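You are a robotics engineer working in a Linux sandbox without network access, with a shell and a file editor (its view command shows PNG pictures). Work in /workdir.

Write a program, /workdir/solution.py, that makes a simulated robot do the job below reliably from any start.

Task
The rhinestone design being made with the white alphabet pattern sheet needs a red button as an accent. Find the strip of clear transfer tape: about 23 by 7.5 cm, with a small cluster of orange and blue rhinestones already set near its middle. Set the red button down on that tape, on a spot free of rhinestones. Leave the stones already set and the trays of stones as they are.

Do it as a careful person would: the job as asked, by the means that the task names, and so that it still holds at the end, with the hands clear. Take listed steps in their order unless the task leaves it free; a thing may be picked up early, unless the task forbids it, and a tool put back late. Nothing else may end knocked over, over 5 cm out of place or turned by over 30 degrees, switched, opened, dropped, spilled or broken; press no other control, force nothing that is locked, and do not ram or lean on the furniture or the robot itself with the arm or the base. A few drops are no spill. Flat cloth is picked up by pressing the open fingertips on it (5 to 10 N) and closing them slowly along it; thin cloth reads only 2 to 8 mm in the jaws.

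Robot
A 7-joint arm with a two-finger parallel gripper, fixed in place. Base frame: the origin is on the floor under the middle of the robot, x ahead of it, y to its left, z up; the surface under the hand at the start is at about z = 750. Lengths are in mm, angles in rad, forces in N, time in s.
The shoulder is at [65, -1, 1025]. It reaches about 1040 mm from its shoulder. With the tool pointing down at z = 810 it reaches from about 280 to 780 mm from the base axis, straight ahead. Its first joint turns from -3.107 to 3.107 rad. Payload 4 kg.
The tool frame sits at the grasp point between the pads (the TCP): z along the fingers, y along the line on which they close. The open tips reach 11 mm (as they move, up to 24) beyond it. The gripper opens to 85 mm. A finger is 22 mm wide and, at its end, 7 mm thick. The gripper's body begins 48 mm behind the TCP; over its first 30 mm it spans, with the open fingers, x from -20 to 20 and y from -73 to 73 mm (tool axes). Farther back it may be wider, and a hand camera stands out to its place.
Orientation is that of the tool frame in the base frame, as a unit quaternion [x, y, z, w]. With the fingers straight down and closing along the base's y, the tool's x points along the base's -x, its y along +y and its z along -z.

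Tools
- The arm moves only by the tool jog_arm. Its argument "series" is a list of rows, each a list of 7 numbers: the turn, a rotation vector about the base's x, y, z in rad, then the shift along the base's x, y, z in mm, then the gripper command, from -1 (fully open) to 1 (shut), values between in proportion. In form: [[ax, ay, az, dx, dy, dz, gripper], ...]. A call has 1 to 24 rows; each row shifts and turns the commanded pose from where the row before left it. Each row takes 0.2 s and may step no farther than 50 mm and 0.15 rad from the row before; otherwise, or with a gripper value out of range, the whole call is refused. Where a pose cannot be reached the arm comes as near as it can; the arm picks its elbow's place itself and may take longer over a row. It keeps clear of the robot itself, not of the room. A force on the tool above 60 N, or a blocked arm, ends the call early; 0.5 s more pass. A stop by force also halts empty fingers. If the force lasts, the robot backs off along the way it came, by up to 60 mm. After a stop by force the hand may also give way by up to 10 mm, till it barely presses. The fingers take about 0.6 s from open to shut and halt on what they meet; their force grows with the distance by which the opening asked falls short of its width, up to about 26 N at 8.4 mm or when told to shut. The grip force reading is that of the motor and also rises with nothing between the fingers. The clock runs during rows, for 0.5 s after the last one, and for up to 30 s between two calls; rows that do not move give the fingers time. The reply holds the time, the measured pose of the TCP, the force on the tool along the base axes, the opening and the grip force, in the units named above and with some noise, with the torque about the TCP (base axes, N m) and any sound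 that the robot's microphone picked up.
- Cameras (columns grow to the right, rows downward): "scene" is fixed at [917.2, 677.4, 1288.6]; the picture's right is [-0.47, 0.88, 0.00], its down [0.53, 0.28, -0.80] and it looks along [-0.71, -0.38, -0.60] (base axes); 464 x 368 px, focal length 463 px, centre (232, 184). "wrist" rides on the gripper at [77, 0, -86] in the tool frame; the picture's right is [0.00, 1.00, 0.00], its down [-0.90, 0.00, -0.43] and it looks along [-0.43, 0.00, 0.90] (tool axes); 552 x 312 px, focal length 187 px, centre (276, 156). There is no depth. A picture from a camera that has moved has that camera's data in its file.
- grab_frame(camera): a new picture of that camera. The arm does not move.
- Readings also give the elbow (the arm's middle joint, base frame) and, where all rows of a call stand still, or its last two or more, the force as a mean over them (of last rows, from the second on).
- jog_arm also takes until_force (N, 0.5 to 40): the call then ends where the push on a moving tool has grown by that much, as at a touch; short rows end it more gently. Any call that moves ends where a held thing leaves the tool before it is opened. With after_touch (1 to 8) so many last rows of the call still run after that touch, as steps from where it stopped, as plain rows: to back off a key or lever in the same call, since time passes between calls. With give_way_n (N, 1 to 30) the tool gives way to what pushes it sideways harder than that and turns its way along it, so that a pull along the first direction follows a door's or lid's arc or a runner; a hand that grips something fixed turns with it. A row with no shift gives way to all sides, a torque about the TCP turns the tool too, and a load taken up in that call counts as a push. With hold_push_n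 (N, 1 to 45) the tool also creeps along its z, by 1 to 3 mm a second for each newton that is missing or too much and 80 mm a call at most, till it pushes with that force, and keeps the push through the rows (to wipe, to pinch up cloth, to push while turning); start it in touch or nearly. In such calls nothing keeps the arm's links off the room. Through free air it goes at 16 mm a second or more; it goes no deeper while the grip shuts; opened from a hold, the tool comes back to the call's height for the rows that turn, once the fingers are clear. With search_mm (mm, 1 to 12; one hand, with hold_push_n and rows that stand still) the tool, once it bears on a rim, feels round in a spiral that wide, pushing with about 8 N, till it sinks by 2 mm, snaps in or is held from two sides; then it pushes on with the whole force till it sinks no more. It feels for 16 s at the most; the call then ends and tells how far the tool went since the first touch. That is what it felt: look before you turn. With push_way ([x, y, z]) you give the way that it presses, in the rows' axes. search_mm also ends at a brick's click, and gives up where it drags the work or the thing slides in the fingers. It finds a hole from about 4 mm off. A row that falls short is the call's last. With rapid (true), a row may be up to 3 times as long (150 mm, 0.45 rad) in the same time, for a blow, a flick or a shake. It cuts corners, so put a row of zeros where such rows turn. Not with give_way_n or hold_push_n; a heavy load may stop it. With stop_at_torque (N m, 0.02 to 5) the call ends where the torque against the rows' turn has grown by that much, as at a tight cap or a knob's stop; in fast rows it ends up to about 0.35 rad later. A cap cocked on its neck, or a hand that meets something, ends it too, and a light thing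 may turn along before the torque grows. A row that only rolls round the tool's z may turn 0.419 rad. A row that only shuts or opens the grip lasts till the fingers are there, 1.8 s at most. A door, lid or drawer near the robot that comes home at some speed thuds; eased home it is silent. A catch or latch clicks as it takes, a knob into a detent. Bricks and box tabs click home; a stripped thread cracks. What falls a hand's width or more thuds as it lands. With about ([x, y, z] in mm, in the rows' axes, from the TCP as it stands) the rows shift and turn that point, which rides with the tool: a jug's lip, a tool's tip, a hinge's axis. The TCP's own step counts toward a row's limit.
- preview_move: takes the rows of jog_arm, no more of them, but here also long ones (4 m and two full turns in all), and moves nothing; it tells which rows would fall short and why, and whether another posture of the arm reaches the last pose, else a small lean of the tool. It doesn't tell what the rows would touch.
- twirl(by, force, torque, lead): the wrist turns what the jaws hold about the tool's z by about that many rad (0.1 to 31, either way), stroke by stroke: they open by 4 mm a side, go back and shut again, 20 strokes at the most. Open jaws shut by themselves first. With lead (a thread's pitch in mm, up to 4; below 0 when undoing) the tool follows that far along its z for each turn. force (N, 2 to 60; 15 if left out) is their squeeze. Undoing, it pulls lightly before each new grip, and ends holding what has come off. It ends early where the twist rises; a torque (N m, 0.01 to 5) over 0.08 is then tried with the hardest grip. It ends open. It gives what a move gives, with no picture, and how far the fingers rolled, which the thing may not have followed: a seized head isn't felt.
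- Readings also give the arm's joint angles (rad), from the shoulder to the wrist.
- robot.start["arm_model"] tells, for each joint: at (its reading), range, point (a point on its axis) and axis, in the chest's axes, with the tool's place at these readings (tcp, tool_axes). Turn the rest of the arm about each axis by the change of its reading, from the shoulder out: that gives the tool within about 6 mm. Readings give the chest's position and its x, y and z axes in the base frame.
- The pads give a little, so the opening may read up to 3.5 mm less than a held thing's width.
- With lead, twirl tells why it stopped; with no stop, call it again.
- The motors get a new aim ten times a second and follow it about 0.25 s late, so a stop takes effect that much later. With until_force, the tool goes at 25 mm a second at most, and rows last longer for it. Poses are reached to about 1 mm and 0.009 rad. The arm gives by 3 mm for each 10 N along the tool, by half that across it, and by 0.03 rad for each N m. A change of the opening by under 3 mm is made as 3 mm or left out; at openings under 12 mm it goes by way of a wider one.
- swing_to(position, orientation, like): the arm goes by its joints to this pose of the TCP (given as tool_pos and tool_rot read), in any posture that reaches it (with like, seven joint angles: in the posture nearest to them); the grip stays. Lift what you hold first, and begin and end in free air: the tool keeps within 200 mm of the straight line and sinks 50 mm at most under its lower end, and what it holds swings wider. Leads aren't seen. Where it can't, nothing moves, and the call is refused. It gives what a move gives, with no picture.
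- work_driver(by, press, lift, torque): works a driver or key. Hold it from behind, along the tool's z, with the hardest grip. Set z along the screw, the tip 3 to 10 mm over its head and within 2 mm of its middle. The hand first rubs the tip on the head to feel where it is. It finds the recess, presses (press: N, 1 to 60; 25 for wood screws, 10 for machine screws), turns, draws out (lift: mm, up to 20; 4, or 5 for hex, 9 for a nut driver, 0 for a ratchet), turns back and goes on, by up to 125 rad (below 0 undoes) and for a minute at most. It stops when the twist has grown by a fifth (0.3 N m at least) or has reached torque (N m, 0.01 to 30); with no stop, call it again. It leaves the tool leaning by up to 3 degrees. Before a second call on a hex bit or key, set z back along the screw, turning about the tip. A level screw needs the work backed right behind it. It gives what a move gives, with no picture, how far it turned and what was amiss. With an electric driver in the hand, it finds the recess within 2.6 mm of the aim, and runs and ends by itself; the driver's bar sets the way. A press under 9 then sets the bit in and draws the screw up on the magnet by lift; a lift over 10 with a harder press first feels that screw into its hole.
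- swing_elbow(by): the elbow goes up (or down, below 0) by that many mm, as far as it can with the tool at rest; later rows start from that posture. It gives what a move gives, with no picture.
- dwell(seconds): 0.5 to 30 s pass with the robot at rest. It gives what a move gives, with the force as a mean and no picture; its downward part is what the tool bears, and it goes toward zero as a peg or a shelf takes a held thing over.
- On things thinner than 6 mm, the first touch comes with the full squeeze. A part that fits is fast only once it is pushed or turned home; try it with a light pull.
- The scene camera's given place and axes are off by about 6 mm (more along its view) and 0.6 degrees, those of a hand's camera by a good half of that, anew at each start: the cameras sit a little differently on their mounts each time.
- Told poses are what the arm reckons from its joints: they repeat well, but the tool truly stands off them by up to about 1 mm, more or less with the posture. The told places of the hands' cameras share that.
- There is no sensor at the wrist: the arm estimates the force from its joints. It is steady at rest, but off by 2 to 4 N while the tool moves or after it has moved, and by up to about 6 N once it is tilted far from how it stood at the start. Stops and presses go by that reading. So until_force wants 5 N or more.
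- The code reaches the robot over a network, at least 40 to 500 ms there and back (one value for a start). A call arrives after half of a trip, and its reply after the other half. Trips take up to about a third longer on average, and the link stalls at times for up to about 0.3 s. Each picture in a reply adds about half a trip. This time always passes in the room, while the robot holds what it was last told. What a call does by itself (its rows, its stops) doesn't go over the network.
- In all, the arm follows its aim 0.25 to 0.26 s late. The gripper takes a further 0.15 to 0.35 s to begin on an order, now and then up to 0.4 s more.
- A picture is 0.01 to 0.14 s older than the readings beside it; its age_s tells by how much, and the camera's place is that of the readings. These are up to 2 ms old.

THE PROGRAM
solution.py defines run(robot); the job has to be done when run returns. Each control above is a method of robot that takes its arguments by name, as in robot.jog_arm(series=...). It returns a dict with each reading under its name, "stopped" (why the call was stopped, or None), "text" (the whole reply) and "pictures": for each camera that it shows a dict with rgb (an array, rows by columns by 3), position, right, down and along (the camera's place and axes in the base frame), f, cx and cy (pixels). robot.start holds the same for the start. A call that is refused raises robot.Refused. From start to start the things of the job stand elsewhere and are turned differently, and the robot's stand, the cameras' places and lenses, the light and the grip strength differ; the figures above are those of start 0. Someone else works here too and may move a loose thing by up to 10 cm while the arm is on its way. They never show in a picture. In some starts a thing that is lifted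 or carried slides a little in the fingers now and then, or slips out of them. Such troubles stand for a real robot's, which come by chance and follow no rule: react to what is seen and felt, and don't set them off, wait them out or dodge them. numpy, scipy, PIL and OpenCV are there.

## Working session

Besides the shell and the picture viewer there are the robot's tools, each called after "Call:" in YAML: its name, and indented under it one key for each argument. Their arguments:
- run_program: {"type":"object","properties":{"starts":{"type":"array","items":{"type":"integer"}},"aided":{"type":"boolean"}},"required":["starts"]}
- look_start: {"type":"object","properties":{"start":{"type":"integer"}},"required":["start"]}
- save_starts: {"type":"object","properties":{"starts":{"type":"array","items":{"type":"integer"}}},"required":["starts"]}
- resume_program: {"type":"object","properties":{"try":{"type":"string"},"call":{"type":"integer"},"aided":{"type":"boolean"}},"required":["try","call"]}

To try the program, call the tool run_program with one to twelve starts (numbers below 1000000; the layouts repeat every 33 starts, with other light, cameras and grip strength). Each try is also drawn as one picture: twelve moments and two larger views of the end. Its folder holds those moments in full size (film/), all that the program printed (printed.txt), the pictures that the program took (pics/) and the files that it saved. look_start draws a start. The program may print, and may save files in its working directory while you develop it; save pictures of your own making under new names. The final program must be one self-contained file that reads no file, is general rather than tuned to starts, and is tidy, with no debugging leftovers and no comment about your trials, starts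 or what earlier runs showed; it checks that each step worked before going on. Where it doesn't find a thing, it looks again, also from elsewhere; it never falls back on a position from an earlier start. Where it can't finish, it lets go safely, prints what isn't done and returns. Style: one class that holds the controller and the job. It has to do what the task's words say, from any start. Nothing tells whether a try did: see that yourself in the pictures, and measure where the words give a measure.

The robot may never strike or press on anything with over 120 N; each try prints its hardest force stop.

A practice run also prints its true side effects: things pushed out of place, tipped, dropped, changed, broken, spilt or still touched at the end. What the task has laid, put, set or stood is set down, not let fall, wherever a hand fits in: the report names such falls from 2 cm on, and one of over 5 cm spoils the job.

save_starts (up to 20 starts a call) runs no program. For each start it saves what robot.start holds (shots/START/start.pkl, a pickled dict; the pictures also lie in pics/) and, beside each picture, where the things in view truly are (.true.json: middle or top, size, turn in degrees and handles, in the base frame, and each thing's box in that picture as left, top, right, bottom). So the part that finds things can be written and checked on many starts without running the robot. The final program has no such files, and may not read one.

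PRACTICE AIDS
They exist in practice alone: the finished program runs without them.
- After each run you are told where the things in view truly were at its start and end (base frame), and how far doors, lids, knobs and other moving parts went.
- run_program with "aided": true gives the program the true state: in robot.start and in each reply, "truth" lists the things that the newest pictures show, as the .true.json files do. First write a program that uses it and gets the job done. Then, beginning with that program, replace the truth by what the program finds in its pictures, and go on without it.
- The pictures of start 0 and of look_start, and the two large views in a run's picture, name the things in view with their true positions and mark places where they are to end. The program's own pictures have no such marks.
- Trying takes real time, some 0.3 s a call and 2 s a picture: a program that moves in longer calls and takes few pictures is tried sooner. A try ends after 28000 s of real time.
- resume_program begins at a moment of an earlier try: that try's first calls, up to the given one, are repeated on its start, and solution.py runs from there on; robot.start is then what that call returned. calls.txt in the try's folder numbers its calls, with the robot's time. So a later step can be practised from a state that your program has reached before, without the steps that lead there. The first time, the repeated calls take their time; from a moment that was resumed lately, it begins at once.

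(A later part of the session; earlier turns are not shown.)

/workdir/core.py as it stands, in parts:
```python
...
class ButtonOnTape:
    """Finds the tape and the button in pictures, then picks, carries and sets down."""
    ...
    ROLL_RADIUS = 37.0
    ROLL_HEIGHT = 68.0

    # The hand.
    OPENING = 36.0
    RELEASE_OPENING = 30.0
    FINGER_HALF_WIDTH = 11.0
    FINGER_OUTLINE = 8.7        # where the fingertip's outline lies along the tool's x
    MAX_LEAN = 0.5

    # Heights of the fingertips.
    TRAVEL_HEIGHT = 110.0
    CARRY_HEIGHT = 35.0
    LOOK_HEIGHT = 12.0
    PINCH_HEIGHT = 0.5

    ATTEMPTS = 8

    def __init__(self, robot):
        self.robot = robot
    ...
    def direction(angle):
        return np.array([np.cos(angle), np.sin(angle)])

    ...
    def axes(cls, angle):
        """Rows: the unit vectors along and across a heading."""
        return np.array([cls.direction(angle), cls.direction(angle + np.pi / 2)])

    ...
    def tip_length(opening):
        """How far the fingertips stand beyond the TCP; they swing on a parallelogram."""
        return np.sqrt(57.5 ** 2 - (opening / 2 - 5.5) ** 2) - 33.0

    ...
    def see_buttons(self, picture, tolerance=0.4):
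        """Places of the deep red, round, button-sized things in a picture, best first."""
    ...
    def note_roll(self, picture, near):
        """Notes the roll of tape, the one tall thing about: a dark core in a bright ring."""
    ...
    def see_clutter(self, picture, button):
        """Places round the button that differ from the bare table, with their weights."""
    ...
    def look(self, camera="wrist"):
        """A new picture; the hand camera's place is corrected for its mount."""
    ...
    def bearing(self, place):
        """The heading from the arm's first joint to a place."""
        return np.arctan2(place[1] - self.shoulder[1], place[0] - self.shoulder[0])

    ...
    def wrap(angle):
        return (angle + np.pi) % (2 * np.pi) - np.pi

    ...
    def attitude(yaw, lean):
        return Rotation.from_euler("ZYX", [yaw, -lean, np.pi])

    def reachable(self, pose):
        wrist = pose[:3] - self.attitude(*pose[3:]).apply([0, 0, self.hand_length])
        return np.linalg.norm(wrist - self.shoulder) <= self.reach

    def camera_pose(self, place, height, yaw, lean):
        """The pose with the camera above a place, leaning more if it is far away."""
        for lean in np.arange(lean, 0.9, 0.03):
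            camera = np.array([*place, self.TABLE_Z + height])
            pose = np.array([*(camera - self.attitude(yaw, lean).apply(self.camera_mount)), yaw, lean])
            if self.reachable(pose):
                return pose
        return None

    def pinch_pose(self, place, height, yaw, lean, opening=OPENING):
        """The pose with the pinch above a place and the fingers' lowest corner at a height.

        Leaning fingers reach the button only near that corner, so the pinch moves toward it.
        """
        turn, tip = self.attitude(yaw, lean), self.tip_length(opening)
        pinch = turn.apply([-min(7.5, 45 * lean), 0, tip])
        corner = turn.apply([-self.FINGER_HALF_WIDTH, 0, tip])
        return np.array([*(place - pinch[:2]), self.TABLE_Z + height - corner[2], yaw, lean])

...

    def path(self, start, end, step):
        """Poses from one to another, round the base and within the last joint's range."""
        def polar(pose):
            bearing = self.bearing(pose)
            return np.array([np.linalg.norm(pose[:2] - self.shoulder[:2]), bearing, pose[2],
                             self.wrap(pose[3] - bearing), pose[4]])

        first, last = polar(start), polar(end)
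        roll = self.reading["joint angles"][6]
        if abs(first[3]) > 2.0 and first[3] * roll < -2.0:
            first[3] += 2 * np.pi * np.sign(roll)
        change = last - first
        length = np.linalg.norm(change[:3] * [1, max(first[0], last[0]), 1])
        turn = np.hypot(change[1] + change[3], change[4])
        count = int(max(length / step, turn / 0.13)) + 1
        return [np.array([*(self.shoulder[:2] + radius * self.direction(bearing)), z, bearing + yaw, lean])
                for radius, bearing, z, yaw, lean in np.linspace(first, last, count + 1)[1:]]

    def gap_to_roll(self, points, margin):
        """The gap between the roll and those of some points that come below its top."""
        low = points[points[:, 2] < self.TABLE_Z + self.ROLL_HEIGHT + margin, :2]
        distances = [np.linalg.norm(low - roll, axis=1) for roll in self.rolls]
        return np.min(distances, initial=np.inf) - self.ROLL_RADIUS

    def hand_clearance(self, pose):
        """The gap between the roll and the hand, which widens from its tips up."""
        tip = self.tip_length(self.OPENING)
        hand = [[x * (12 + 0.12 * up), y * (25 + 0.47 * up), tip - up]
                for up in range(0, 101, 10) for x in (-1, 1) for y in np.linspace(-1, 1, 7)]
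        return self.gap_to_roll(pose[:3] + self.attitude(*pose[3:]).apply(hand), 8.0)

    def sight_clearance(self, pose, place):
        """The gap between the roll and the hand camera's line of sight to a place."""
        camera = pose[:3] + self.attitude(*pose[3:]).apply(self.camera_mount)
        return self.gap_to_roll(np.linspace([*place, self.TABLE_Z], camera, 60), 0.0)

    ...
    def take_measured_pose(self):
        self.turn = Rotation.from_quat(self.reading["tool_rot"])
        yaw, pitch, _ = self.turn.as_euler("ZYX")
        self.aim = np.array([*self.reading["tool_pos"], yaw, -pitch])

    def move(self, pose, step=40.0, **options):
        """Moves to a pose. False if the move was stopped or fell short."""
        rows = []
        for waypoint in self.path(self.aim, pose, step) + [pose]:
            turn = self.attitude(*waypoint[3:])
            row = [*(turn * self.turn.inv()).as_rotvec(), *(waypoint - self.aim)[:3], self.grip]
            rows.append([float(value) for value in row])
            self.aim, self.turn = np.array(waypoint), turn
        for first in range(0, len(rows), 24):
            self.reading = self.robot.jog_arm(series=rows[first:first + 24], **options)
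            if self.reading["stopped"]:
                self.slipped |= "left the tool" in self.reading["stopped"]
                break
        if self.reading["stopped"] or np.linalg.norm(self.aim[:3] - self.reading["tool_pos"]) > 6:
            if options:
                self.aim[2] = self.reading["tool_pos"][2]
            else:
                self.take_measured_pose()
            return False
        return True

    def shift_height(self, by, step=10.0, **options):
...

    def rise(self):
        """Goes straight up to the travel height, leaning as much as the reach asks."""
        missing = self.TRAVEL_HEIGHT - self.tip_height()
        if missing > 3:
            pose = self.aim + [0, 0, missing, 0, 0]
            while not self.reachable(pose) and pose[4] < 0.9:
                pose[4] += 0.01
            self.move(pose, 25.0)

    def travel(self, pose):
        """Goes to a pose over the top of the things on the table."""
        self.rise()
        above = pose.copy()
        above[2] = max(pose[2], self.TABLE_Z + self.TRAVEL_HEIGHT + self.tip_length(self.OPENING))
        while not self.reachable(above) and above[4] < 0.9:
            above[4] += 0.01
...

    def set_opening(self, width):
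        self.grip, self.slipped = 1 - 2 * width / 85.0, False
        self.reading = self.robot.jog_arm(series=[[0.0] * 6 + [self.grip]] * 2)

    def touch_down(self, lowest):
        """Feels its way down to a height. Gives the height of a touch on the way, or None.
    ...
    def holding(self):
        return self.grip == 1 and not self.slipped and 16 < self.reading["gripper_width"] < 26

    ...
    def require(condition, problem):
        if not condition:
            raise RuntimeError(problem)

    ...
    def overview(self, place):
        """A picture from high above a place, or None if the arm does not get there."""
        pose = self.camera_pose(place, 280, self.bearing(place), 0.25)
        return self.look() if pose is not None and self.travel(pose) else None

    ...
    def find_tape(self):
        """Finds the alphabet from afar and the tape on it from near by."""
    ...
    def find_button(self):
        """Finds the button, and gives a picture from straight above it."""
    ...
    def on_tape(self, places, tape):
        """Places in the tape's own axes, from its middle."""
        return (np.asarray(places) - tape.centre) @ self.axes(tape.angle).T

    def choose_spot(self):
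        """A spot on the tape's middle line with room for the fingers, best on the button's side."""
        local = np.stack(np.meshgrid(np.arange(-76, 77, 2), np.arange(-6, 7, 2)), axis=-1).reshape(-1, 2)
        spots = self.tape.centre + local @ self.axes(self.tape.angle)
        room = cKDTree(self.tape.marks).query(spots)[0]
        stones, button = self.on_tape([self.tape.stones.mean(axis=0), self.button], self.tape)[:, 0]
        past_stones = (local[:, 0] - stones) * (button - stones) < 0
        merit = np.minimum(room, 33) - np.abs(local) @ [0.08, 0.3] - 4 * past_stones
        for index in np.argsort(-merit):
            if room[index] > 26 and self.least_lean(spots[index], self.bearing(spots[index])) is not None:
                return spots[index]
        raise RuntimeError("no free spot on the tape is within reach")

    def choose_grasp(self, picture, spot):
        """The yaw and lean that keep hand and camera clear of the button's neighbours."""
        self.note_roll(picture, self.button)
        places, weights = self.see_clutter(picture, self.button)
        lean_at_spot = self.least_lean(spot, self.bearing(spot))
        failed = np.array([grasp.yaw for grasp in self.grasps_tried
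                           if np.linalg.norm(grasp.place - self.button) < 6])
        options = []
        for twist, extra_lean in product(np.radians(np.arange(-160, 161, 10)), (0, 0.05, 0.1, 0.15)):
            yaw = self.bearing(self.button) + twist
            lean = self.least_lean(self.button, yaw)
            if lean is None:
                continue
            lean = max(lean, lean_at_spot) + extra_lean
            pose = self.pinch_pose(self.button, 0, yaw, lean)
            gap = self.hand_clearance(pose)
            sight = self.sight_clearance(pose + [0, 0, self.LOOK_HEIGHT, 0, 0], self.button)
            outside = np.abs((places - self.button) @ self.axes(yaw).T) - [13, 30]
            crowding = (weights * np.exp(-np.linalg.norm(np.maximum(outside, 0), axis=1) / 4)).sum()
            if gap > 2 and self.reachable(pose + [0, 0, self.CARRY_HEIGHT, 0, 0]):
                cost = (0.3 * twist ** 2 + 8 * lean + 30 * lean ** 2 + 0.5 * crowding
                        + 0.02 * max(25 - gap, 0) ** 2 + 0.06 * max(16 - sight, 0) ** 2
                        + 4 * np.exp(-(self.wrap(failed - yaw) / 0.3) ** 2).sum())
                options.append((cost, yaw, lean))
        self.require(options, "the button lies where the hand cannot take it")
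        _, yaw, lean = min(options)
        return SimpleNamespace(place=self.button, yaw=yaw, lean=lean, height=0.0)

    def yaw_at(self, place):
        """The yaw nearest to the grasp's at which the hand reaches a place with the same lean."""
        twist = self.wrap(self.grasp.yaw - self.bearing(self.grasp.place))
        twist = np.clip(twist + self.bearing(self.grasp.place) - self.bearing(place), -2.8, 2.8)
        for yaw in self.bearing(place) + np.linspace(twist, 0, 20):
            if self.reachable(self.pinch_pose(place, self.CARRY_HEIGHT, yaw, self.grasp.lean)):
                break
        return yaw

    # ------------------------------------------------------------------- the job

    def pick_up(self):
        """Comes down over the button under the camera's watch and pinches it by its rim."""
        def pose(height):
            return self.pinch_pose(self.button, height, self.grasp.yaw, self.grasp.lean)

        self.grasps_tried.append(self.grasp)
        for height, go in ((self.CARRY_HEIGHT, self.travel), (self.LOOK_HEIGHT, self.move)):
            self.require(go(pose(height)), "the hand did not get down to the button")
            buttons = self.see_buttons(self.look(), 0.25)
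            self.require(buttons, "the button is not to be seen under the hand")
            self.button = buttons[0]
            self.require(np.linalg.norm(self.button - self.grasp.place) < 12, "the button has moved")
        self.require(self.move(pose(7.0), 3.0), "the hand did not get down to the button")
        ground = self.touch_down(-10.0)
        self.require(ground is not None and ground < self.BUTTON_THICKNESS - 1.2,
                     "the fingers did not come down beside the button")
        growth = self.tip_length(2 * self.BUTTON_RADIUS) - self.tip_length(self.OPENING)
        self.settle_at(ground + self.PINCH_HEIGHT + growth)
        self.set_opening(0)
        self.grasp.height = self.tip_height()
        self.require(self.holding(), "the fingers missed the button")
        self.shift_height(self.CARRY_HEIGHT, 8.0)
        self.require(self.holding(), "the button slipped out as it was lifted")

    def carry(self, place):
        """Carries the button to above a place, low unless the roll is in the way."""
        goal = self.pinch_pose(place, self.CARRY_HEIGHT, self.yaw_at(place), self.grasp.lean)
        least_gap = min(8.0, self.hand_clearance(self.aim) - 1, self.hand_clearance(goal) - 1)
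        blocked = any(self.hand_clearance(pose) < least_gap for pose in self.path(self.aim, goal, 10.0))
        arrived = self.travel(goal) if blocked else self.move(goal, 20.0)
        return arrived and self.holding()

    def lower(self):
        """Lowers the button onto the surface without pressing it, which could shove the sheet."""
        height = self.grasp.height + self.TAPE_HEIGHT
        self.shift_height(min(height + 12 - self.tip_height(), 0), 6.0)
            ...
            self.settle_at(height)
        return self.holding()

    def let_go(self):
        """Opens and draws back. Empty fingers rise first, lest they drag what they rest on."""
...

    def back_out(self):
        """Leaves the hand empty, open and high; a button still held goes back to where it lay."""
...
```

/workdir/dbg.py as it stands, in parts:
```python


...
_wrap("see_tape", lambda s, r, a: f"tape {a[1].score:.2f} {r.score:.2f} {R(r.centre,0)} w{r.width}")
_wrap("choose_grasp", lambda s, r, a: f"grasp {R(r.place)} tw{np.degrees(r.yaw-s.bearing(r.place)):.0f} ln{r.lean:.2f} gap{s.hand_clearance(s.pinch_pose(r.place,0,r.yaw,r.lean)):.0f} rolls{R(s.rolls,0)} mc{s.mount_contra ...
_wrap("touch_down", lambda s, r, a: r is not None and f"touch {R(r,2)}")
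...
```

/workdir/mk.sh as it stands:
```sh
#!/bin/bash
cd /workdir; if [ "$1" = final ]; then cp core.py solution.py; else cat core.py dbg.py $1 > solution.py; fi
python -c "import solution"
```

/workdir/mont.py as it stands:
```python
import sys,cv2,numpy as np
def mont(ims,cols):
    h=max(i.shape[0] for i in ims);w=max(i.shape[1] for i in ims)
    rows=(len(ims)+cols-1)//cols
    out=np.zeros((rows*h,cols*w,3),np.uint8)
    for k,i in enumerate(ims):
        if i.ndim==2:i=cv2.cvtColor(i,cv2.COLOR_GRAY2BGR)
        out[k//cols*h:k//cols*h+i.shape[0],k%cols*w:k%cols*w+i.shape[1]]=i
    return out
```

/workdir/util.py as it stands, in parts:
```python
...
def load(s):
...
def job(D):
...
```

View /workdir/v/a.png

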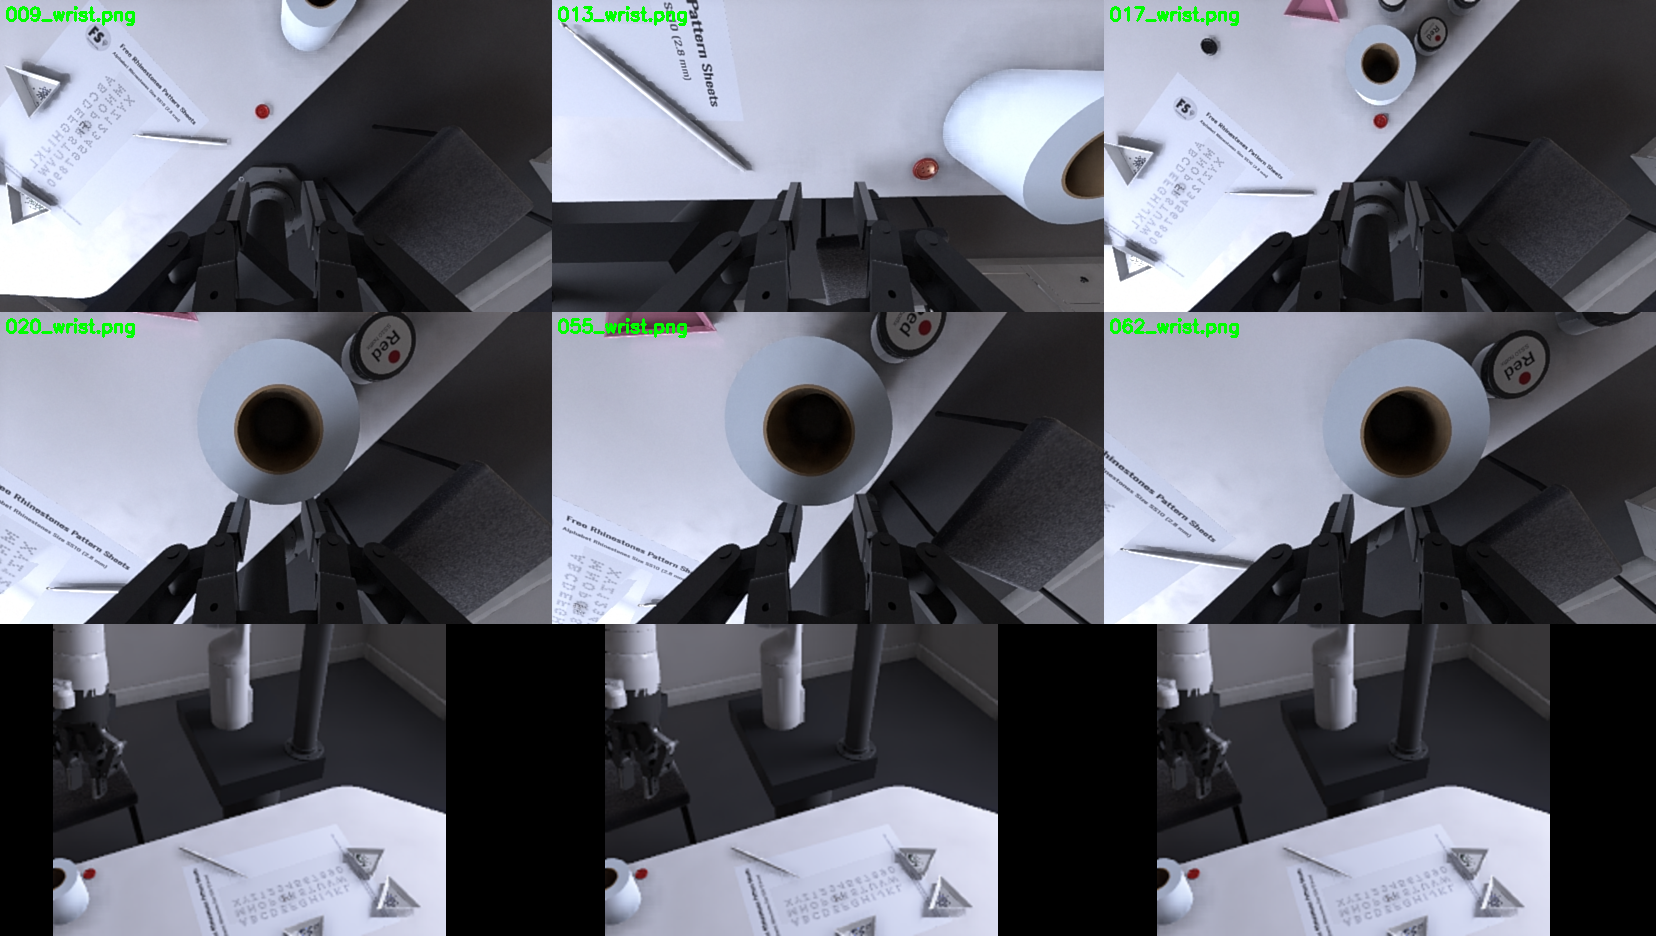

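```bash
cd /workdir && cp core.py core_v2.py && python - <<'E'
s=open('core.py').read()
def rep(a,b,n=1):
    global s
    assert s.count(a)==n,(a,s.count(a))
    s=s.replace(a,b)
def cut(a,b,new):
    global s
    i=s.index(a);j=s.index(b,i) if b else len(s)
    s=s[:i]+new+s[j:]
rep("    MAX_LEAN = 0.5\n","    MAX_LEAN = 0.5\n    TWISTS = np.radians(np.linspace(-165, 165, 45))     # yaws, counted from the arm's heading\n")
rep("TRAVEL_HEIGHT = 110.0","TRAVEL_HEIGHT = 92.0")
cut("    def reachable(","    def camera_pose(",'''    def raised(self, pose):
        """A pose lifted to the travel height, if it is lower."""
        travel_z = self.TABLE_Z + self.TRAVEL_HEIGHT + self.tip_length(self.OPENING)
        return np.array([*pose[:2], max(pose[2], travel_z), *pose[3:]])

    def reachable(self, pose):
        """Whether the arm gets to a pose by way of the travel height."""
        wrist = self.raised(pose)[:3] - self.attitude(*pose[3:]).apply([0, 0, self.hand_length])
        return np.linalg.norm(wrist - self.shoulder) <= self.reach

''')
cut("    def pinch_pose(","    def path(",'''    def corner_depth(self, turn, opening):
        """How far the fingers' lowest corner lies under the TCP."""
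        corners = [[side * self.FINGER_HALF_WIDTH, 0, self.tip_length(opening)] for side in (-1, 1)]
        return -turn.apply(corners)[:, 2].min()

    def pinch_pose(self, place, height, yaw, lean, offset):
        """The pose with the pinch above a place and the fingers' lowest corner at a height.

        The pinch lies on the fingertips' edge, offset from its middle toward the camera side.
        """
        turn = self.attitude(yaw, lean)
        pinch = turn.apply([offset, 0, self.tip_length(self.OPENING)])
        z = self.TABLE_Z + height + self.corner_depth(turn, self.OPENING)
        return np.array([*(place - pinch[:2]), z, yaw, lean])

    def grasp_pose(self, place, height, yaw):
        return self.pinch_pose(place, height, yaw, self.grasp.lean, self.grasp.offset)

    def tip_height(self):
        """The measured height of the fingers' lowest corner."""
        depth = self.corner_depth(self.turn, self.reading["gripper_width"])
        return self.reading["tool_pos"][2] - depth - self.TABLE_Z

    def least_lean(self, place, twist):
        """The least lean, tips away from the base, at which the fingers get to a place, or None."""
        outward = np.copysign(1.0, np.cos(twist))
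        for lean in outward * np.arange(0, self.MAX_LEAN, 0.01):
            if self.reachable(self.pinch_pose(place, 0, self.bearing(place) + twist, lean, -8 * outward)):
                return lean
        return None

''')
cut("    def rise(","    def set_opening(",'''    def rise(self):
        """Goes straight up to the travel height."""
        if self.raised(self.aim)[2] > self.aim[2] + 1:
            self.move(self.raised(self.aim), 25.0)

    def descend(self, pose):
        """Goes straight down to a pose, unless the hand meets something."""
        return self.aim[2] < pose[2] + 1 or self.move(pose, 10.0, until_force=10)

    def travel(self, pose):
        """Goes to a pose over the top of the things on the table."""
        self.rise()
        return self.move(self.raised(pose)) and self.descend(pose)

''')
rep("pose = self.camera_pose(place, 280, self.bearing(place), 0.25)","pose = self.camera_pose(place, 295, self.bearing(place), 0.32)")
rep("self.least_lean(spots[index], self.bearing(spots[index])) is not None","self.least_lean(spots[index], 0.0) is not None")
cut("    def choose_grasp(","    # ------------------------------------------------------------------- the job",'''    def choose_grasp(self, picture, spot):
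        """A deep, well centred pinch with hand and camera clear of the button's neighbours."""
        self.note_roll(picture, self.button)
        places, weights = self.see_clutter(picture, self.button)
        lean_at_spot = self.least_lean(spot, 0.0)
        failed = np.array([grasp.yaw for grasp in self.grasps_tried
                           if np.linalg.norm(grasp.place - self.button) < 6])
        options = []
        for twist in self.TWISTS:
            yaw, lean = self.bearing(self.button) + twist, self.least_lean(self.button, twist)
            if lean is None:
                continue
            lean = np.copysign(max(abs(lean), lean_at_spot), lean)
            for offset in np.linspace(-7.5, 7.5, 5):
                pose = self.pinch_pose(self.button, 0, yaw, lean, offset)
                gap = self.hand_clearance(pose)
                sight = self.sight_clearance(pose + [0, 0, self.LOOK_HEIGHT, 0, 0], self.button)
                depth_lost = self.FINGER_HALF_WIDTH * abs(np.tan(lean)) + offset * np.tan(lean)
                outside = np.abs((places - self.button) @ self.axes(yaw).T + [offset, 0]) - [13, 30]
                crowding = weights @ np.exp(-np.linalg.norm(np.maximum(outside, 0), axis=1) / 4)
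                cost = (0.3 * twist ** 2 + 0.04 * offset ** 2 + 5 * depth_lost ** 2 + 0.5 * crowding
                        + 0.02 * max(20 - gap, 0) ** 2 + 0.5 * max(4 - gap, 0) ** 2
                        + 0.06 * max(16 - sight, 0) ** 2
                        + 4 * np.exp(-(self.wrap(failed - yaw) / 0.3) ** 2).sum())
                if gap > -8 and depth_lost < self.BUTTON_THICKNESS / 2:
                    options.append((cost, yaw, lean, offset))
        self.require(options, "the button lies where the hand cannot take it")
        _, yaw, lean, offset = min(options)
        return SimpleNamespace(place=self.button, yaw=yaw, lean=lean, offset=offset, height=0.0,
                               confirmed=len(failed) > 1)

    def yaw_at(self, place):
        """The yaw nearest to the grasp's at which the held button gets to a place."""
        twist = self.wrap(self.grasp.yaw - self.bearing(self.grasp.place))
        yaws = self.bearing(place) + self.TWISTS
        return min(yaws, key=lambda yaw: abs(yaw - self.bearing(self.grasp.place) - twist)
                   + 10 * (not self.reachable(self.grasp_pose(place, 0, yaw))))

''')
cut("    def pick_up(","        ground = self.touch_down(-10.0)",'''    def line_up(self, height):
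        """Brings the pinch over the button as the camera shows it from a height."""
        buttons = self.see_buttons(self.look(), 0.25)
        self.require(buttons or self.grasp.confirmed, "the button is not to be seen under the hand")
        self.button = next(iter(buttons), self.button)
        self.require(np.linalg.norm(self.button - self.grasp.place) < 12, "the button has moved")
        self.move(self.grasp_pose(self.button, height, self.grasp.yaw))

    def pick_up(self):
        """Comes down over the button under the camera's watch and pinches it by its rim."""
        self.grasps_tried.append(self.grasp)
        for height, go in ((self.CARRY_HEIGHT, self.travel), (self.LOOK_HEIGHT, self.descend)):
            self.require(go(self.grasp_pose(self.button, height, self.grasp.yaw)),
                         "the hand did not get down to the button")
            self.line_up(height)
''')
rep("goal = self.pinch_pose(place, self.CARRY_HEIGHT, self.yaw_at(place), self.grasp.lean)","goal = self.grasp_pose(place, self.CARRY_HEIGHT, self.yaw_at(place))")
open('core.py','w').write(s)
d=open('dbg.py').read()
d=d.replace("ln{r.lean:.2f} gap{s.hand_clearance(s.pinch_pose(r.place,0,r.yaw,r.lean)):.0f}","ln{r.lean:.2f} of{r.offset} gap{s.hand_clearance(s.pinch_pose(r.place,0,r.yaw,r.lean,r.offset)):.0f}")
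open('dbg.py','w').write(d)
E
cat > t7.py <<'E'
from util import *
import time
D,T=load(15);J=job(D)
print(J.reach,J.hand_length,J.shoulder)
J.see_clutter=lambda p,b:(np.zeros((1,2)),np.zeros(1));J.note_roll=lambda p,b:None
for roll in [(485,385),(685,485)]:
  roll=np.array(roll,float);J.rolls=[roll];print(roll)
  for d in (49,60,75):
    row=[]
    for a in range(0,360,45):
        J.button=roll+d*J.direction(J.bearing(roll)+np.radians(a))
        t0=time.time()
        try:
            g=J.choose_grasp(None,np.array([390.,590]));po=J.pinch_pose(g.place,0,g.yaw,g.lean,g.offset)
            row.append(f"{a}:tw{np.degrees(g.yaw-J.bearing(g.place)):.0f} l{g.lean:.2f} o{g.offset:.0f} g{J.hand_clearance(po):.0f} s{J.sight_clearance(po+[0,0,12,0,0],g.place):.0f}")
        except RuntimeError: row.append(f"{a}:none")
    print(' ',d,' | '.join(row))
print(time.time()-t0)
E
python t7.py
```

```text
727.2128748529042 309.50008077543373 [ 6.0100e+01 -1.0000e-01  1.0249e+03]
[485. 385.]
  49 0:tw7 l0.00 o-8 g-1 s12 | 45:tw53 l0.00 o-8 g-1 s12 | 90:tw75 l0.00 o-8 g-1 s12 | 135:tw120 l-0.00 o-8 g-1 s12 | 180:tw-165 l-0.00 o-8 g-2 s12 | 225:tw-120 l-0.00 o-8 g-1 s12 | 270:tw-75 l0.00 o-8 g-1 s12 | 315:tw-53 l0.00 o-8 g-1 s12
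  60 0:tw7 l0.00 o-8 g10 s23 | 45:tw38 l0.00 o-8 g10 s23 | 90:tw75 l0.00 o-8 g10 s23 | 135:tw120 l-0.00 o-8 g10 s23 | 180:tw-165 l-0.00 o-8 g8 s23 | 225:tw-120 l-0.00 o-8 g10 s23 | 270:tw-75 l0.00 o-8 g10 s23 | 315:tw-38 l0.00 o-8 g10 s23
  75 0:tw7 l0.00 o0 g18 s38 | 45:tw37 l0.00 o0 g18 s38 | 90:tw75 l0.00 o0 g18 s38 | 135:tw120 l-0.00 o0 g17 s38 | 180:tw-165 l-0.00 o0 g15 s38 | 225:tw-120 l-0.00 o0 g17 s38 | 270:tw-75 l0.00 o0 g18 s38 | 315:tw-38 l0.00 o0 g18 s38
[685. 485.]
  49 0:none | 45:none | 90:none | 135:tw135 l-0.22 o4 g-3 s12 | 180:tw165 l-0.12 o-4 g2 s12 | 225:tw-135 l-0.22 o4 g-3 s12 | 270:none | 315:none
  60 0:none | 45:none | 90:tw-53 l0.46 o-8 g-6 s15 | 135:tw135 l-0.19 o8 g4 s23 | 180:tw165 l-0.09 o0 g7 s23 | 225:tw-135 l-0.19 o8 g4 s23 | 270:tw52 l0.46 o-8 g-6 s15 | 315:none
  75 0:none | 45:none | 90:tw-45 l0.39 o-8 g5 s28 | 135:tw135 l-0.15 o8 g19 s38 | 180:tw-165 l-0.04 o0 g18 s38 | 225:tw-135 l-0.15 o8 g19 s38 | 270:tw45 l0.39 o-8 g5 s29 | 315:none
0.1074674129486084
```

```bash
cd /workdir && cat > near.py <<'E'


def relocate(J, where):
    """practice only: put the button somewhere awkward, then forget everything"""
    J.set_opening(36)
    scene = J.robot.start["pictures"]["scene"]
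    J.button = J.see_buttons(scene)[0]
    J.find_tape()
    side = np.sign(J.on_tape(J.tape.alphabet.centre, J.tape)[1])
    ax = J.axes(J.tape.angle) * side
    guess = J.tape.centre + np.array([347, -92]) @ ax
    J.note_roll(J.overview(guess), guess)
    target = where(J, ax)
    print("target", target.round(1))
    for _ in range(4):
        try:
            pic = J.find_button(); here = J.button
            J.button = target
            clutter = J.see_clutter; J.see_clutter = lambda p, b: (np.zeros((1, 2)), np.zeros(1))
            g = J.choose_grasp(pic, here); J.see_clutter = clutter
            yaw_t = g.yaw
            J.button = g.place = here
            J.grasp = g
            g.yaw = J.bearing(here) + (0 if np.cos(yaw_t - J.bearing(target)) > 0 else 2.8 * np.sign(np.sin(yaw_t - J.bearing(target))))
            J.pick_up()
            J.travel(J.grasp_pose(target, 35, yaw_t)); J.require(J.lower(), "lost"); J.let_go(); J.rise()
            break
        except RuntimeError as e:
            print("setup", e); J.back_out()
    J.tape = J.grasp = None; J.rolls = []; J.grasps_tried = []
    print("---")


def run(robot):
    J = ButtonOnTape(robot)
    rng = np.random.default_rng(int(robot.start["pictures"]["scene"]["rgb"].sum()))
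    def where(J, ax):
        d, a = rng.uniform(51, 60), np.radians(rng.uniform(120, 225))
        print("d", round(d, 1), "angle", round(np.degrees(a)))
        return J.rolls[-1] + d * J.direction(a) @ ax
    relocate(J, where)
    J.run()
E
./mk.sh near.py
```

```text
(no output)
```

Call:
run_program:
  starts: [48,35,46,42]

```text
start 48: the program ran to its end; ended at 154 s after 97 calls; force stops 0; side effects: none; picture: runs/012_start48/film.png
truly, at the start (base frame, mm): button middle [358.0, 344.0, 752.0], turned 16.0 degrees; transfer tape middle [141.0, 488.0, 750.0], its own corners [[255.0, 518.0, 750.0], [29.0, 525.0, 750.0], [27.0, 457.0, 750.0], [253.0, 450.0, 750.0]], 100% lying open; tray of green stones middle [-2.0, 506.0, 755.0], turned 67.0 degrees; tray of purple stones middle [-12.0, 586.0, 755.0], turned 131.0 degrees; pattern sheet middle [150.0, 500.0, 750.0], its own corners [[303.0, 598.0, 750.0], [7.0, 612.0, 750.0], [-3.0, 402.0, 750.0], [294.0, 388.0, 750.0]], 100% lying open; tray of blue stones middle [153.0, 592.0, 756.0], turned 89.0 degrees; tray of orange stones middle [76.0, 642.0, 755.0], turned -46.0 degrees; wax picker middle [243.0, 399.0, 753.0], turned 131.0 degrees; yellow sorting tray middle [-95.0, 731.0, 755.0], turned -160.0 degrees
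truly, at the end (base frame, mm): button middle [190.0, 488.0, 752.0], turned -81.0 degrees; transfer tape middle [141.0, 488.0, 750.0], its own corners [[255.0, 518.0, 750.0], [29.0, 525.0, 750.0], [27.0, 457.0, 750.0], [253.0, 450.0, 750.0]], 100% lying open; pattern sheet middle [150.0, 500.0, 750.0], its own corners [[303.0, 598.0, 750.0], [7.0, 612.0, 750.0], [-3.0, 402.0, 750.0], [294.0, 388.0, 750.0]], 100% lying open; wax picker middle [243.0, 399.0, 753.0], turned 131.0 degrees; tray of blue stones middle [153.0, 592.0, 756.0], turned 89.0 degrees; tray of green stones middle [-2.0, 506.0, 755.0], turned 67.0 degrees; tray of purple stones middle [-12.0, 586.0, 755.0], turned 131.0 degrees; roll of transfer tape middle [485.0, 385.0, 784.0], turned 180.0 degrees
truly, parts that move: tweezer leg turns from 0 (shut) to 4 (open) degrees: -0 at the start, -0 to -0 on the way, -0 at the end
tape 0.73 0.58 [139.0, 489.0] w69.75
dark 0.38 n123
d 51.8 angle 180
target [431.9 385.5]
grasp [431.9, 385.5] tw128 ln-0.00 of-7.5 gap2 rolls[[484.0, 386.0]] mc0.51
touch -0.38
settle 1.23 -0.01 w35.5 fz-2.1
settle 1.97 0.00 w22.1 fz0.3
---
tape 0.75 0.60 [140.0, 489.0] w69.0
dark 0.37 n122
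grasp [430.9, 387.9] tw128 ln-0.00 of-7.5 gap2 rolls[[483.0, 386.0]] mc0.52
touch -0.48
settle 1.13 -0.01 w35.5 fz1.3
move stopped in row 6: the held thing left the tool; th [341.1, 438.5, 809.0] h34.7
Trying again: the button did not get to the tape.
grasp [376.5, 418.7] tw-15 ln0.00 of0.0 gap19 rolls[[484.0, 385.0]] mc0.52
touch -0.32
settle 1.29 -0.21 w36.0 fz0.0
dark 0.32 n122
settle 1.57 -0.20 w22.1 fz-0.6
dark 0.33 n122
end [49.7, 1.3] [189.6, 489.2]
Done: the red button lies on the tape, clear of the rhinestones.

start 35: the program ran to its end; ended at 145 s after 86 calls; force stops 0; side effects: none; picture: runs/012_start35/film.png
truly, at the start (base frame, mm): button middle [435.0, 307.0, 752.0], turned 36.0 degrees; transfer tape middle [241.0, 438.0, 750.0], its own corners [[355.0, 468.0, 750.0], [129.0, 475.0, 750.0], [127.0, 407.0, 750.0], [353.0, 400.0, 750.0]], 100% lying open; wax picker middle [343.0, 349.0, 753.0], turned 131.0 degrees; roll of transfer tape middle [585.0, 335.0, 784.0], turned 180.0 degrees; pattern sheet middle [250.0, 450.0, 750.0], its own corners [[403.0, 548.0, 750.0], [107.0, 562.0, 750.0], [97.0, 352.0, 750.0], [394.0, 338.0, 750.0]], 100% lying open; button middle [460.0, 565.0, 752.0], turned 180.0 degrees; tray of blue stones middle [253.0, 541.0, 756.0], turned 89.0 degrees; pink sorting tray middle [596.0, 447.0, 755.0], turned -85.0 degrees; pot lid middle [663.0, 385.0, 772.0], turned 180.0 degrees; stone brush middle [570.0, 622.0, 755.0], turned -88.0 degrees; tweezer leg middle [503.0, 647.0, 754.0], turned to -0.0 degrees (shut 0.0, open 4.0); tweezers middle [508.0, 655.0, 754.0], turned 180.0 degrees; pot lid middle [724.0, 387.0, 772.0], turned 180.0 degrees; tray of orange stones middle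 [176.0, 592.0, 755.0], turned -46.0 degrees; pot lid middle [727.0, 320.0, 772.0], turned 180.0 degrees; pot lid middle [793.0, 388.0, 772.0], turned 180.0 degrees
truly, at the end (base frame, mm): button middle [292.0, 434.0, 752.0], turned 53.0 degrees; transfer tape middle [241.0, 438.0, 750.0], its own corners [[355.0, 468.0, 750.0], [129.0, 475.0, 750.0], [127.0, 407.0, 750.0], [353.0, 400.0, 750.0]], 100% lying open; pattern sheet middle [250.0, 450.0, 750.0], its own corners [[403.0, 548.0, 750.0], [107.0, 562.0, 750.0], [97.0, 352.0, 750.0], [394.0, 338.0, 750.0]], 100% lying open; wax picker middle [343.0, 349.0, 753.0], turned 131.0 degrees; tray of blue stones middle [253.0, 541.0, 756.0], turned 89.0 degrees; tray of green stones middle [98.0, 455.0, 755.0], turned 67.0 degrees; tray of purple stones middle [88.0, 536.0, 755.0], turned 131.0 degrees; tray of orange stones middle [176.0, 592.0, 755.0], turned -46.0 degrees; roll of transfer tape middle [585.0, 335.0, 784.0], turned 180.0 degrees; tweezer leg middle [503.0, 647.0, 754.0], turned to -0.0 degrees (shut 0.0, open 4.0); tweezers middle [508.0, 655.0, 754.0], turned 180.0 degrees; stone brush middle [570.0, 622.0, 755.0], turned -88.0 degrees
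truly, parts that move: tweezer leg turns from 0 (shut) to 4 (open) degrees: -0 at the start, -0 to -0 on the way, -0 at the end
tape 0.81 0.62 [241.0, 437.0] w69.0
dark 0.35 n83
d 56.0 angle 218
target [538.5 299.2]
grasp [538.5, 299.2] tw-165 ln-0.00 of-7.5 gap6 rolls[[583.0, 333.0]] mc0.58
setup the button is not to be seen under the hand
grasp [538.5, 299.2] tw-165 ln-0.00 of-7.5 gap7 rolls[[585.0, 333.0]] mc0.58
touch 0.32
settle 1.93 -0.11 w35.5 fz-0.7
settle 2.44 -0.20 w21.4 fz-1.0
---
tape 0.80 0.61 [240.0, 437.0] w69.0
dark 0.39 n111
grasp [540.6, 299.3] tw-165 ln-0.00 of-7.5 gap6 rolls[[585.0, 333.0]] mc0.59
touch 0.25
settle 1.87 0.19 w36.7 fz0.4
dark 0.62 n111
settle 2.44 -0.20 w21.4 fz-1.6
dark 0.37 n111
end [-52.6, 1.4] [292.7, 433.9]
Done: the red button lies on the tape, clear of the rhinestones.

start 46: the program ran to its end; ended at 263 s after 121 calls; force stops 0; side effects: none; picture: runs/012_start46/film.png
truly, at the start (base frame, mm): button middle [558.0, 425.0, 752.0], turned -22.0 degrees; transfer tape middle [341.0, 588.0, 750.0], its own corners [[455.0, 618.0, 750.0], [229.0, 625.0, 750.0], [227.0, 557.0, 750.0], [453.0, 550.0, 750.0]], 100% lying open; tray of green stones middle [198.0, 605.0, 755.0], turned 67.0 degrees; tray of purple stones middle [188.0, 686.0, 755.0], turned 131.0 degrees; squeegee middle [-25.0, 815.0, 756.0], turned -102.0 degrees; yellow sorting tray middle [105.0, 831.0, 755.0], turned -160.0 degrees; pattern sheet middle [350.0, 600.0, 750.0], its own corners [[503.0, 698.0, 750.0], [207.0, 712.0, 750.0], [197.0, 502.0, 750.0], [494.0, 488.0, 750.0]], 100% lying open
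truly, at the end (base frame, mm): button middle [638.0, 457.0, 752.0], turned -19.0 degrees; transfer tape middle [341.0, 588.0, 750.0], its own corners [[455.0, 618.0, 750.0], [229.0, 625.0, 750.0], [227.0, 557.0, 750.0], [453.0, 550.0, 750.0]], 100% lying open; roll of transfer tape middle [685.0, 485.0, 784.0], turned 180.0 degrees; pot lid middle [763.0, 468.0, 772.0], turned 180.0 degrees; red stone pot middle [763.0, 468.0, 761.0], turned 180.0 degrees; pot lid middle [763.0, 535.0, 772.0], turned 180.0 degrees; blue stone pot middle [763.0, 535.0, 761.0], turned 180.0 degrees; wax picker middle [443.0, 499.0, 753.0], turned 131.0 degrees; pink sorting tray middle [696.0, 597.0, 755.0], turned -85.0 degrees; pot lid middle [827.0, 470.0, 772.0], turned 180.0 degrees; crystal stone pot middle [827.0, 470.0, 761.0], turned 180.0 degrees; button middle [595.0, 650.0, 752.0], turned 180.0 degrees; pot lid middle [824.0, 537.0, 772.0], turned 180.0 degrees; green stone pot middle [824.0, 537.0, 761.0], turned 180.0 degrees; pot lid middle [894.0, 466.0, 772.0], turned 180.0 degrees; pink stone pot middle [894.0, 466.0, 761.0], turned 180.0 degrees
truly, parts that move: tweezer leg turns from 0 (shut) to 4 (open) degrees: -0 at the start, -0 to -0 on the way, -0 at the end
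tape 0.75 0.49 [342.0, 589.0] w70.5
dark 0.40 n103
d 55.2 angle 212
target [638.5 455.7]
grasp [638.5, 455.7] tw165 ln-0.11 of0.0 gap5 rolls[[684.0, 486.0]] mc0.63
touch -0.25
settle 1.36 0.19 w36.4 fz1.8
setup the fingers missed the button
move stopped in row 3: the held thing left the tool; th [555.7, 424.3, 786.6] h11.3
grasp [638.5, 455.7] tw165 ln-0.11 of0.0 gap5 rolls[[684.0, 486.0]] mc0.63
touch -0.38
settle 1.23 -0.21 w36.1 fz-0.2
setup the fingers missed the button
grasp [638.5, 455.7] tw165 ln-0.11 of0.0 gap5 rolls[[684.0, 486.0]] mc0.63
touch -0.28
settle 1.33 0.29 w36.1 fz0.2
setup the fingers missed the button
move stopped in row 3: the held thing left the tool; th [554.0, 431.1, 786.8] h11.5
grasp [638.5, 455.7] tw165 ln-0.11 of3.75 gap3 rolls[[686.0, 486.0]] mc0.63
touch -0.38
settle 1.23 -0.21 w36.1 fz1.1
settle 1.61 -0.40 w22.1 fz2.4
---
tape 0.82 0.59 [345.0, 589.0] w70.5
dark 0.41 n113
grasp [638.6, 458.3] tw165 ln-0.11 of-3.75 gap9 rolls[[687.0, 484.0]] mc0.63
move None [618.2, 445.3, 899.0] h125.1
Trying again: the hand did not get down to the button.
grasp [638.7, 458.0] tw165 ln-0.11 of0.0 gap4 rolls[[685.0, 486.0]] mc0.63
move None [619.7, 443.3, 898.6] h124.7
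Trying again: the hand did not get down to the button.
grasp [638.1, 458.0] tw-165 ln-0.11 of-3.75 gap4 rolls[[686.0, 484.0]] mc0.63
move None [619.8, 442.0, 896.5] h122.6
Trying again: the hand did not get down to the button.
grasp [638.8, 458.1] tw165 ln-0.11 of0.0 gap4 rolls[[685.0, 486.0]] mc0.63
move None [618.3, 444.1, 898.9] h125.0
Trying again: the hand did not get down to the button.
grasp [638.8, 458.0] tw158 ln-0.11 of-3.75 gap8 rolls[[687.0, 484.0]] mc0.63
move None [619.3, 444.7, 892.5] h118.9
Trying again: the hand did not get down to the button.
grasp [638.6, 457.6] tw-165 ln-0.11 of-3.75 gap4 rolls[[685.0, 486.0]] mc0.63
move None [619.5, 442.3, 896.5] h122.6
Trying again: the hand did not get down to the button.
grasp [638.8, 458.1] tw158 ln-0.11 of-3.75 gap8 rolls[[687.0, 484.0]] mc0.63
move None [619.1, 444.0, 894.9] h121.2
Trying again: the hand did not get down to the button.
grasp [638.6, 458.1] tw-165 ln-0.11 of-3.75 gap4 rolls[[687.0, 484.0]] mc0.63
move None [620.7, 441.2, 894.6] h120.8
Not done: the hand did not get down to the button.

start 42: the program ran to its end; ended at 248 s after 158 calls; force stops 0; side effects: none; picture: runs/012_start42/film.png
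truly, at the start (base frame, mm): button middle [545.0, 405.0, 752.0], turned -122.0 degrees; transfer tape middle [291.0, 538.0, 750.0], its own corners [[405.0, 568.0, 750.0], [179.0, 575.0, 750.0], [177.0, 507.0, 750.0], [403.0, 500.0, 750.0]], 100% lying open; tray of green stones middle [148.0, 555.0, 755.0], turned 67.0 degrees; tray of purple stones middle [138.0, 636.0, 755.0], turned 131.0 degrees; pattern sheet middle [300.0, 550.0, 750.0], its own corners [[453.0, 648.0, 750.0], [157.0, 662.0, 750.0], [147.0, 452.0, 750.0], [444.0, 438.0, 750.0]], 100% lying open; tray of blue stones middle [303.0, 641.0, 756.0], turned 89.0 degrees; tray of orange stones middle [226.0, 692.0, 755.0], turned -46.0 degrees; wax picker middle [393.0, 449.0, 753.0], turned 131.0 degrees; yellow sorting tray middle [55.0, 781.0, 755.0], turned -160.0 degrees; squeegee middle [-75.0, 765.0, 756.0], turned -102.0 degrees
truly, at the end (base frame, mm): button middle [340.0, 538.0, 752.0], turned 161.0 degrees; transfer tape middle [291.0, 539.0, 750.0], its own corners [[404.0, 571.0, 750.0], [178.0, 575.0, 750.0], [177.0, 507.0, 750.0], [403.0, 502.0, 750.0]], 100% lying open; pattern sheet middle [300.0, 550.0, 750.0], its own corners [[453.0, 649.0, 750.0], [156.0, 662.0, 750.0], [147.0, 452.0, 750.0], [444.0, 439.0, 750.0]], 100% lying open; wax picker middle [393.0, 449.0, 753.0], turned 128.0 degrees; tray of blue stones middle [303.0, 642.0, 756.0], turned 89.0 degrees; tray of green stones middle [148.0, 556.0, 755.0], turned 67.0 degrees; tray of purple stones middle [138.0, 636.0, 755.0], turned 131.0 degrees; button middle [564.0, 600.0, 752.0], turned 180.0 degrees; roll of transfer tape middle [635.0, 435.0, 784.0], turned 180.0 degrees; pink sorting tray middle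 [646.0, 547.0, 755.0], turned -85.0 degrees
truly, parts that move: tweezer leg turns from 0 (shut) to 4 (open) degrees: -0 at the start, -0 to -0 on the way, -0 at the end
tape 0.77 0.60 [291.0, 539.0] w67.5
dark 0.35 n86
d 56.4 angle 190
target [580.2 424.9]
grasp [580.2, 424.9] tw142 ln-0.00 of-7.5 gap7 rolls[[636.0, 433.0]] mc0.54
touch -0.37
settle 1.24 -0.01 w36.5 fz0.4
move stopped in row 6: the held thing left the tool; th [536.9, 401.0, 809.4] h35.1
setup the button slipped out as it was lifted
grasp [580.2, 424.9] tw142 ln-0.00 of-7.5 gap7 rolls[[636.0, 433.0]] mc0.54
touch -0.42
settle 1.19 -0.11 w36.0 fz0.7
settle 1.76 -0.02 w21.5 fz1.1
---
tape 0.78 0.61 [291.0, 539.0] w67.5
dark 0.35 n97
grasp [584.9, 425.6] tw142 ln-0.00 of-7.5 gap1 rolls[[635.0, 434.0]] mc0.54
touch -0.37
settle 1.24 0.09 w36.5 fz0.6
move stopped in row 13: the held thing left the tool; t [355.2, 531.8, 808.4] h34.1
Trying again: the button did not get to the tape.
grasp [390.9, 538.1] tw-60 ln0.00 of7.5 gap200 rolls[[635.0, 436.0]] mc0.54
touch 0.58
settle 2.19 0.39 w36.0 fz0.1
move stopped in row 4: the held thing left the tool; th [382.6, 535.8, 788.3] h14.1
Trying again: the fingers missed the button.
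grasp [390.6, 538.2] tw120 ln-0.00 of-7.5 gap202 rolls[[637.0, 436.0]] mc0.54
touch 0.58
settle 2.19 0.39 w36.0 fz0.3
move stopped in row 4: the held thing left the tool; th [379.5, 537.1, 788.3] h14.1
Trying again: the fingers missed the button.
grasp [390.9, 539.0] tw-68 ln0.00 of7.5 gap209 rolls[[637.0, 435.0]] mc0.54
touch 0.18
settle 1.79 0.29 w36.0 fz1.1
dark 0.93 n97
settle 2.74 0.10 w21.5 fz1.2
dark 0.34 n97
end [-48.2, -0.8] [339.6, 538.3]
Done: the red button lies on the tape, clear of the rhinestones.
```

```bash
cd /workdir && python - <<'E'
s=open('core.py').read()
def rep(a,b,n=1):
    global s
    assert s.count(a)==n,(a,s.count(a))
    s=s.replace(a,b)
def cut(a,b,new):
    global s
    i=s.index(a);j=s.index(b,i) if b else len(s)
    s=s[:i]+new+s[j:]
cut("    def reachable(","    def camera_pose(",'''    def overreach(self, pose):
        """By how much a pose, come to by way of the travel height, is out of the arm's reach."""
        wrist = self.raised(pose)[:3] - self.attitude(*pose[3:]).apply([0, 0, self.hand_length])
        return np.linalg.norm(wrist - self.shoulder) - self.reach

    def reachable(self, pose):
        return self.overreach(pose) <= 0

''')
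cut("    def path(","    def gap_to_roll(",'''    def path(self, start, end, step):
        """Poses from one to another: round the base, within reach and the last joint's range."""
        def polar(pose):
            bearing = self.bearing(pose)
            return np.array([np.linalg.norm(pose[:2] - self.shoulder[:2]), bearing, pose[2],
                             self.wrap(pose[3] - bearing), pose[4]])

        def waypoint(radius, bearing, z, twist, lean):
            outward = self.direction(bearing)
            pose = np.array([*(self.shoulder[:2] + radius * outward), z, bearing + twist, lean])
            pose[:2] -= 1.15 * max(self.overreach(pose) - allowed, 0) * outward
            return pose

        def waypoints(count):
            return np.array([waypoint(*values) for values in np.linspace(first, last, count + 1)])

        first, last = polar(start), polar(end)
        allowed = max(self.overreach(start), self.overreach(end), 0)
        last_joint = self.reading["joint angles"][6]
        if abs(first[3]) > 2.0 and first[3] * last_joint < -2.0:
            first[3] += 2 * np.pi * np.sign(last_joint)
        pace = 30 * np.diff(waypoints(30), axis=0)
        rows = np.linalg.norm(pace[:, :3], axis=1) / step, np.linalg.norm(pace[:, 3:], axis=1) / 0.13
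        return list(waypoints(int(np.max(rows)) + 1)[1:])

''')
rep("""        if self.reading["stopped"] or np.linalg.norm(self.aim[:3] - self.reading["tool_pos"]) > 6:
            if options:
                self.aim[2] = self.reading["tool_pos"][2]
            else:
                self.take_measured_pose()
            return False
        return True
""","""        if options and self.reading["stopped"]:
            self.aim[2] = self.reading["tool_pos"][2]
            return False
        turn_error = (Rotation.from_quat(self.reading["tool_rot"]) * self.turn.inv()).magnitude()
        if (self.reading["stopped"] or turn_error > 0.06
                or np.linalg.norm(self.aim[:3] - self.reading["tool_pos"]) > 6):
            self.take_measured_pose()
            return False
        return True
""")
open('core.py','w').write(s)
E
cat > exp2.py <<'E'


def run(robot):
    J = ButtonOnTape(robot)
    J.set_opening(36)
    J.button = J.see_buttons(robot.start["pictures"]["scene"])[0]
    J.tape = SimpleNamespace(centre=J.button)
    J.find_button()
    cases = [(h, o, 0) for o in (0, -7.5, 7.5) for h in (-0.4, 0.2, 0.8, 1.3)] + [(0, -5, 0), (0, -9.5, 0), (-0.4, -7.5, 0.3), (-0.4, -5, 0.2), (-0.4, -7.5, 0.42), (1.8, 0, 0)]
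    for h, o, l in cases:
        J.PINCH_HEIGHT = h
        J.grasp = SimpleNamespace(place=J.button, yaw=J.bearing(J.button), lean=l, offset=o, height=0, confirmed=False)
        J.CARRY_HEIGHT = 16.0
        J.travel = lambda p: J.move(p)
        try:
            J.move(J.grasp_pose(J.button, 30, J.grasp.yaw))
            J.pick_up()
            w0, f0 = J.reading["gripper_width"], J.reading["grip_force"]
            a = J.aim.copy(); k = 0
            for k in range(4):
                J.move(a + [30 * (-1) ** k, 0, 0, 0, 0], 20.0); J.move(a + [0, 30 * (-1) ** k, 0, 0, 0], 20.0)
                if not J.holding(): break
            res = f"w {w0} f {f0} -> {J.reading['gripper_width']} held {J.holding()} k{k}"
            J.move(a)
            if J.holding(): J.lower()
            J.let_go()
        except RuntimeError as e:
            res = f"{e} w {J.reading['gripper_width']}"
            J.let_go()
        print(h, o, l, "pinch", round(J.grasp.height - G[0], 2), res)
        J.move(J.pinch_pose(J.button, 45, J.grasp.yaw, 0, 0))
        b = J.see_buttons(J.look())
        if b: J.button = b[0]
G = [0]
_t = ButtonOnTape.touch_down
def _td(s, lo):
    r = _t(s, lo)
    if lo < 0 and r is not None: G[0] = r
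    return r
ButtonOnTape.touch_down = _td
E
cat core.py exp2.py > solution.py
```

```text
(no output)
```

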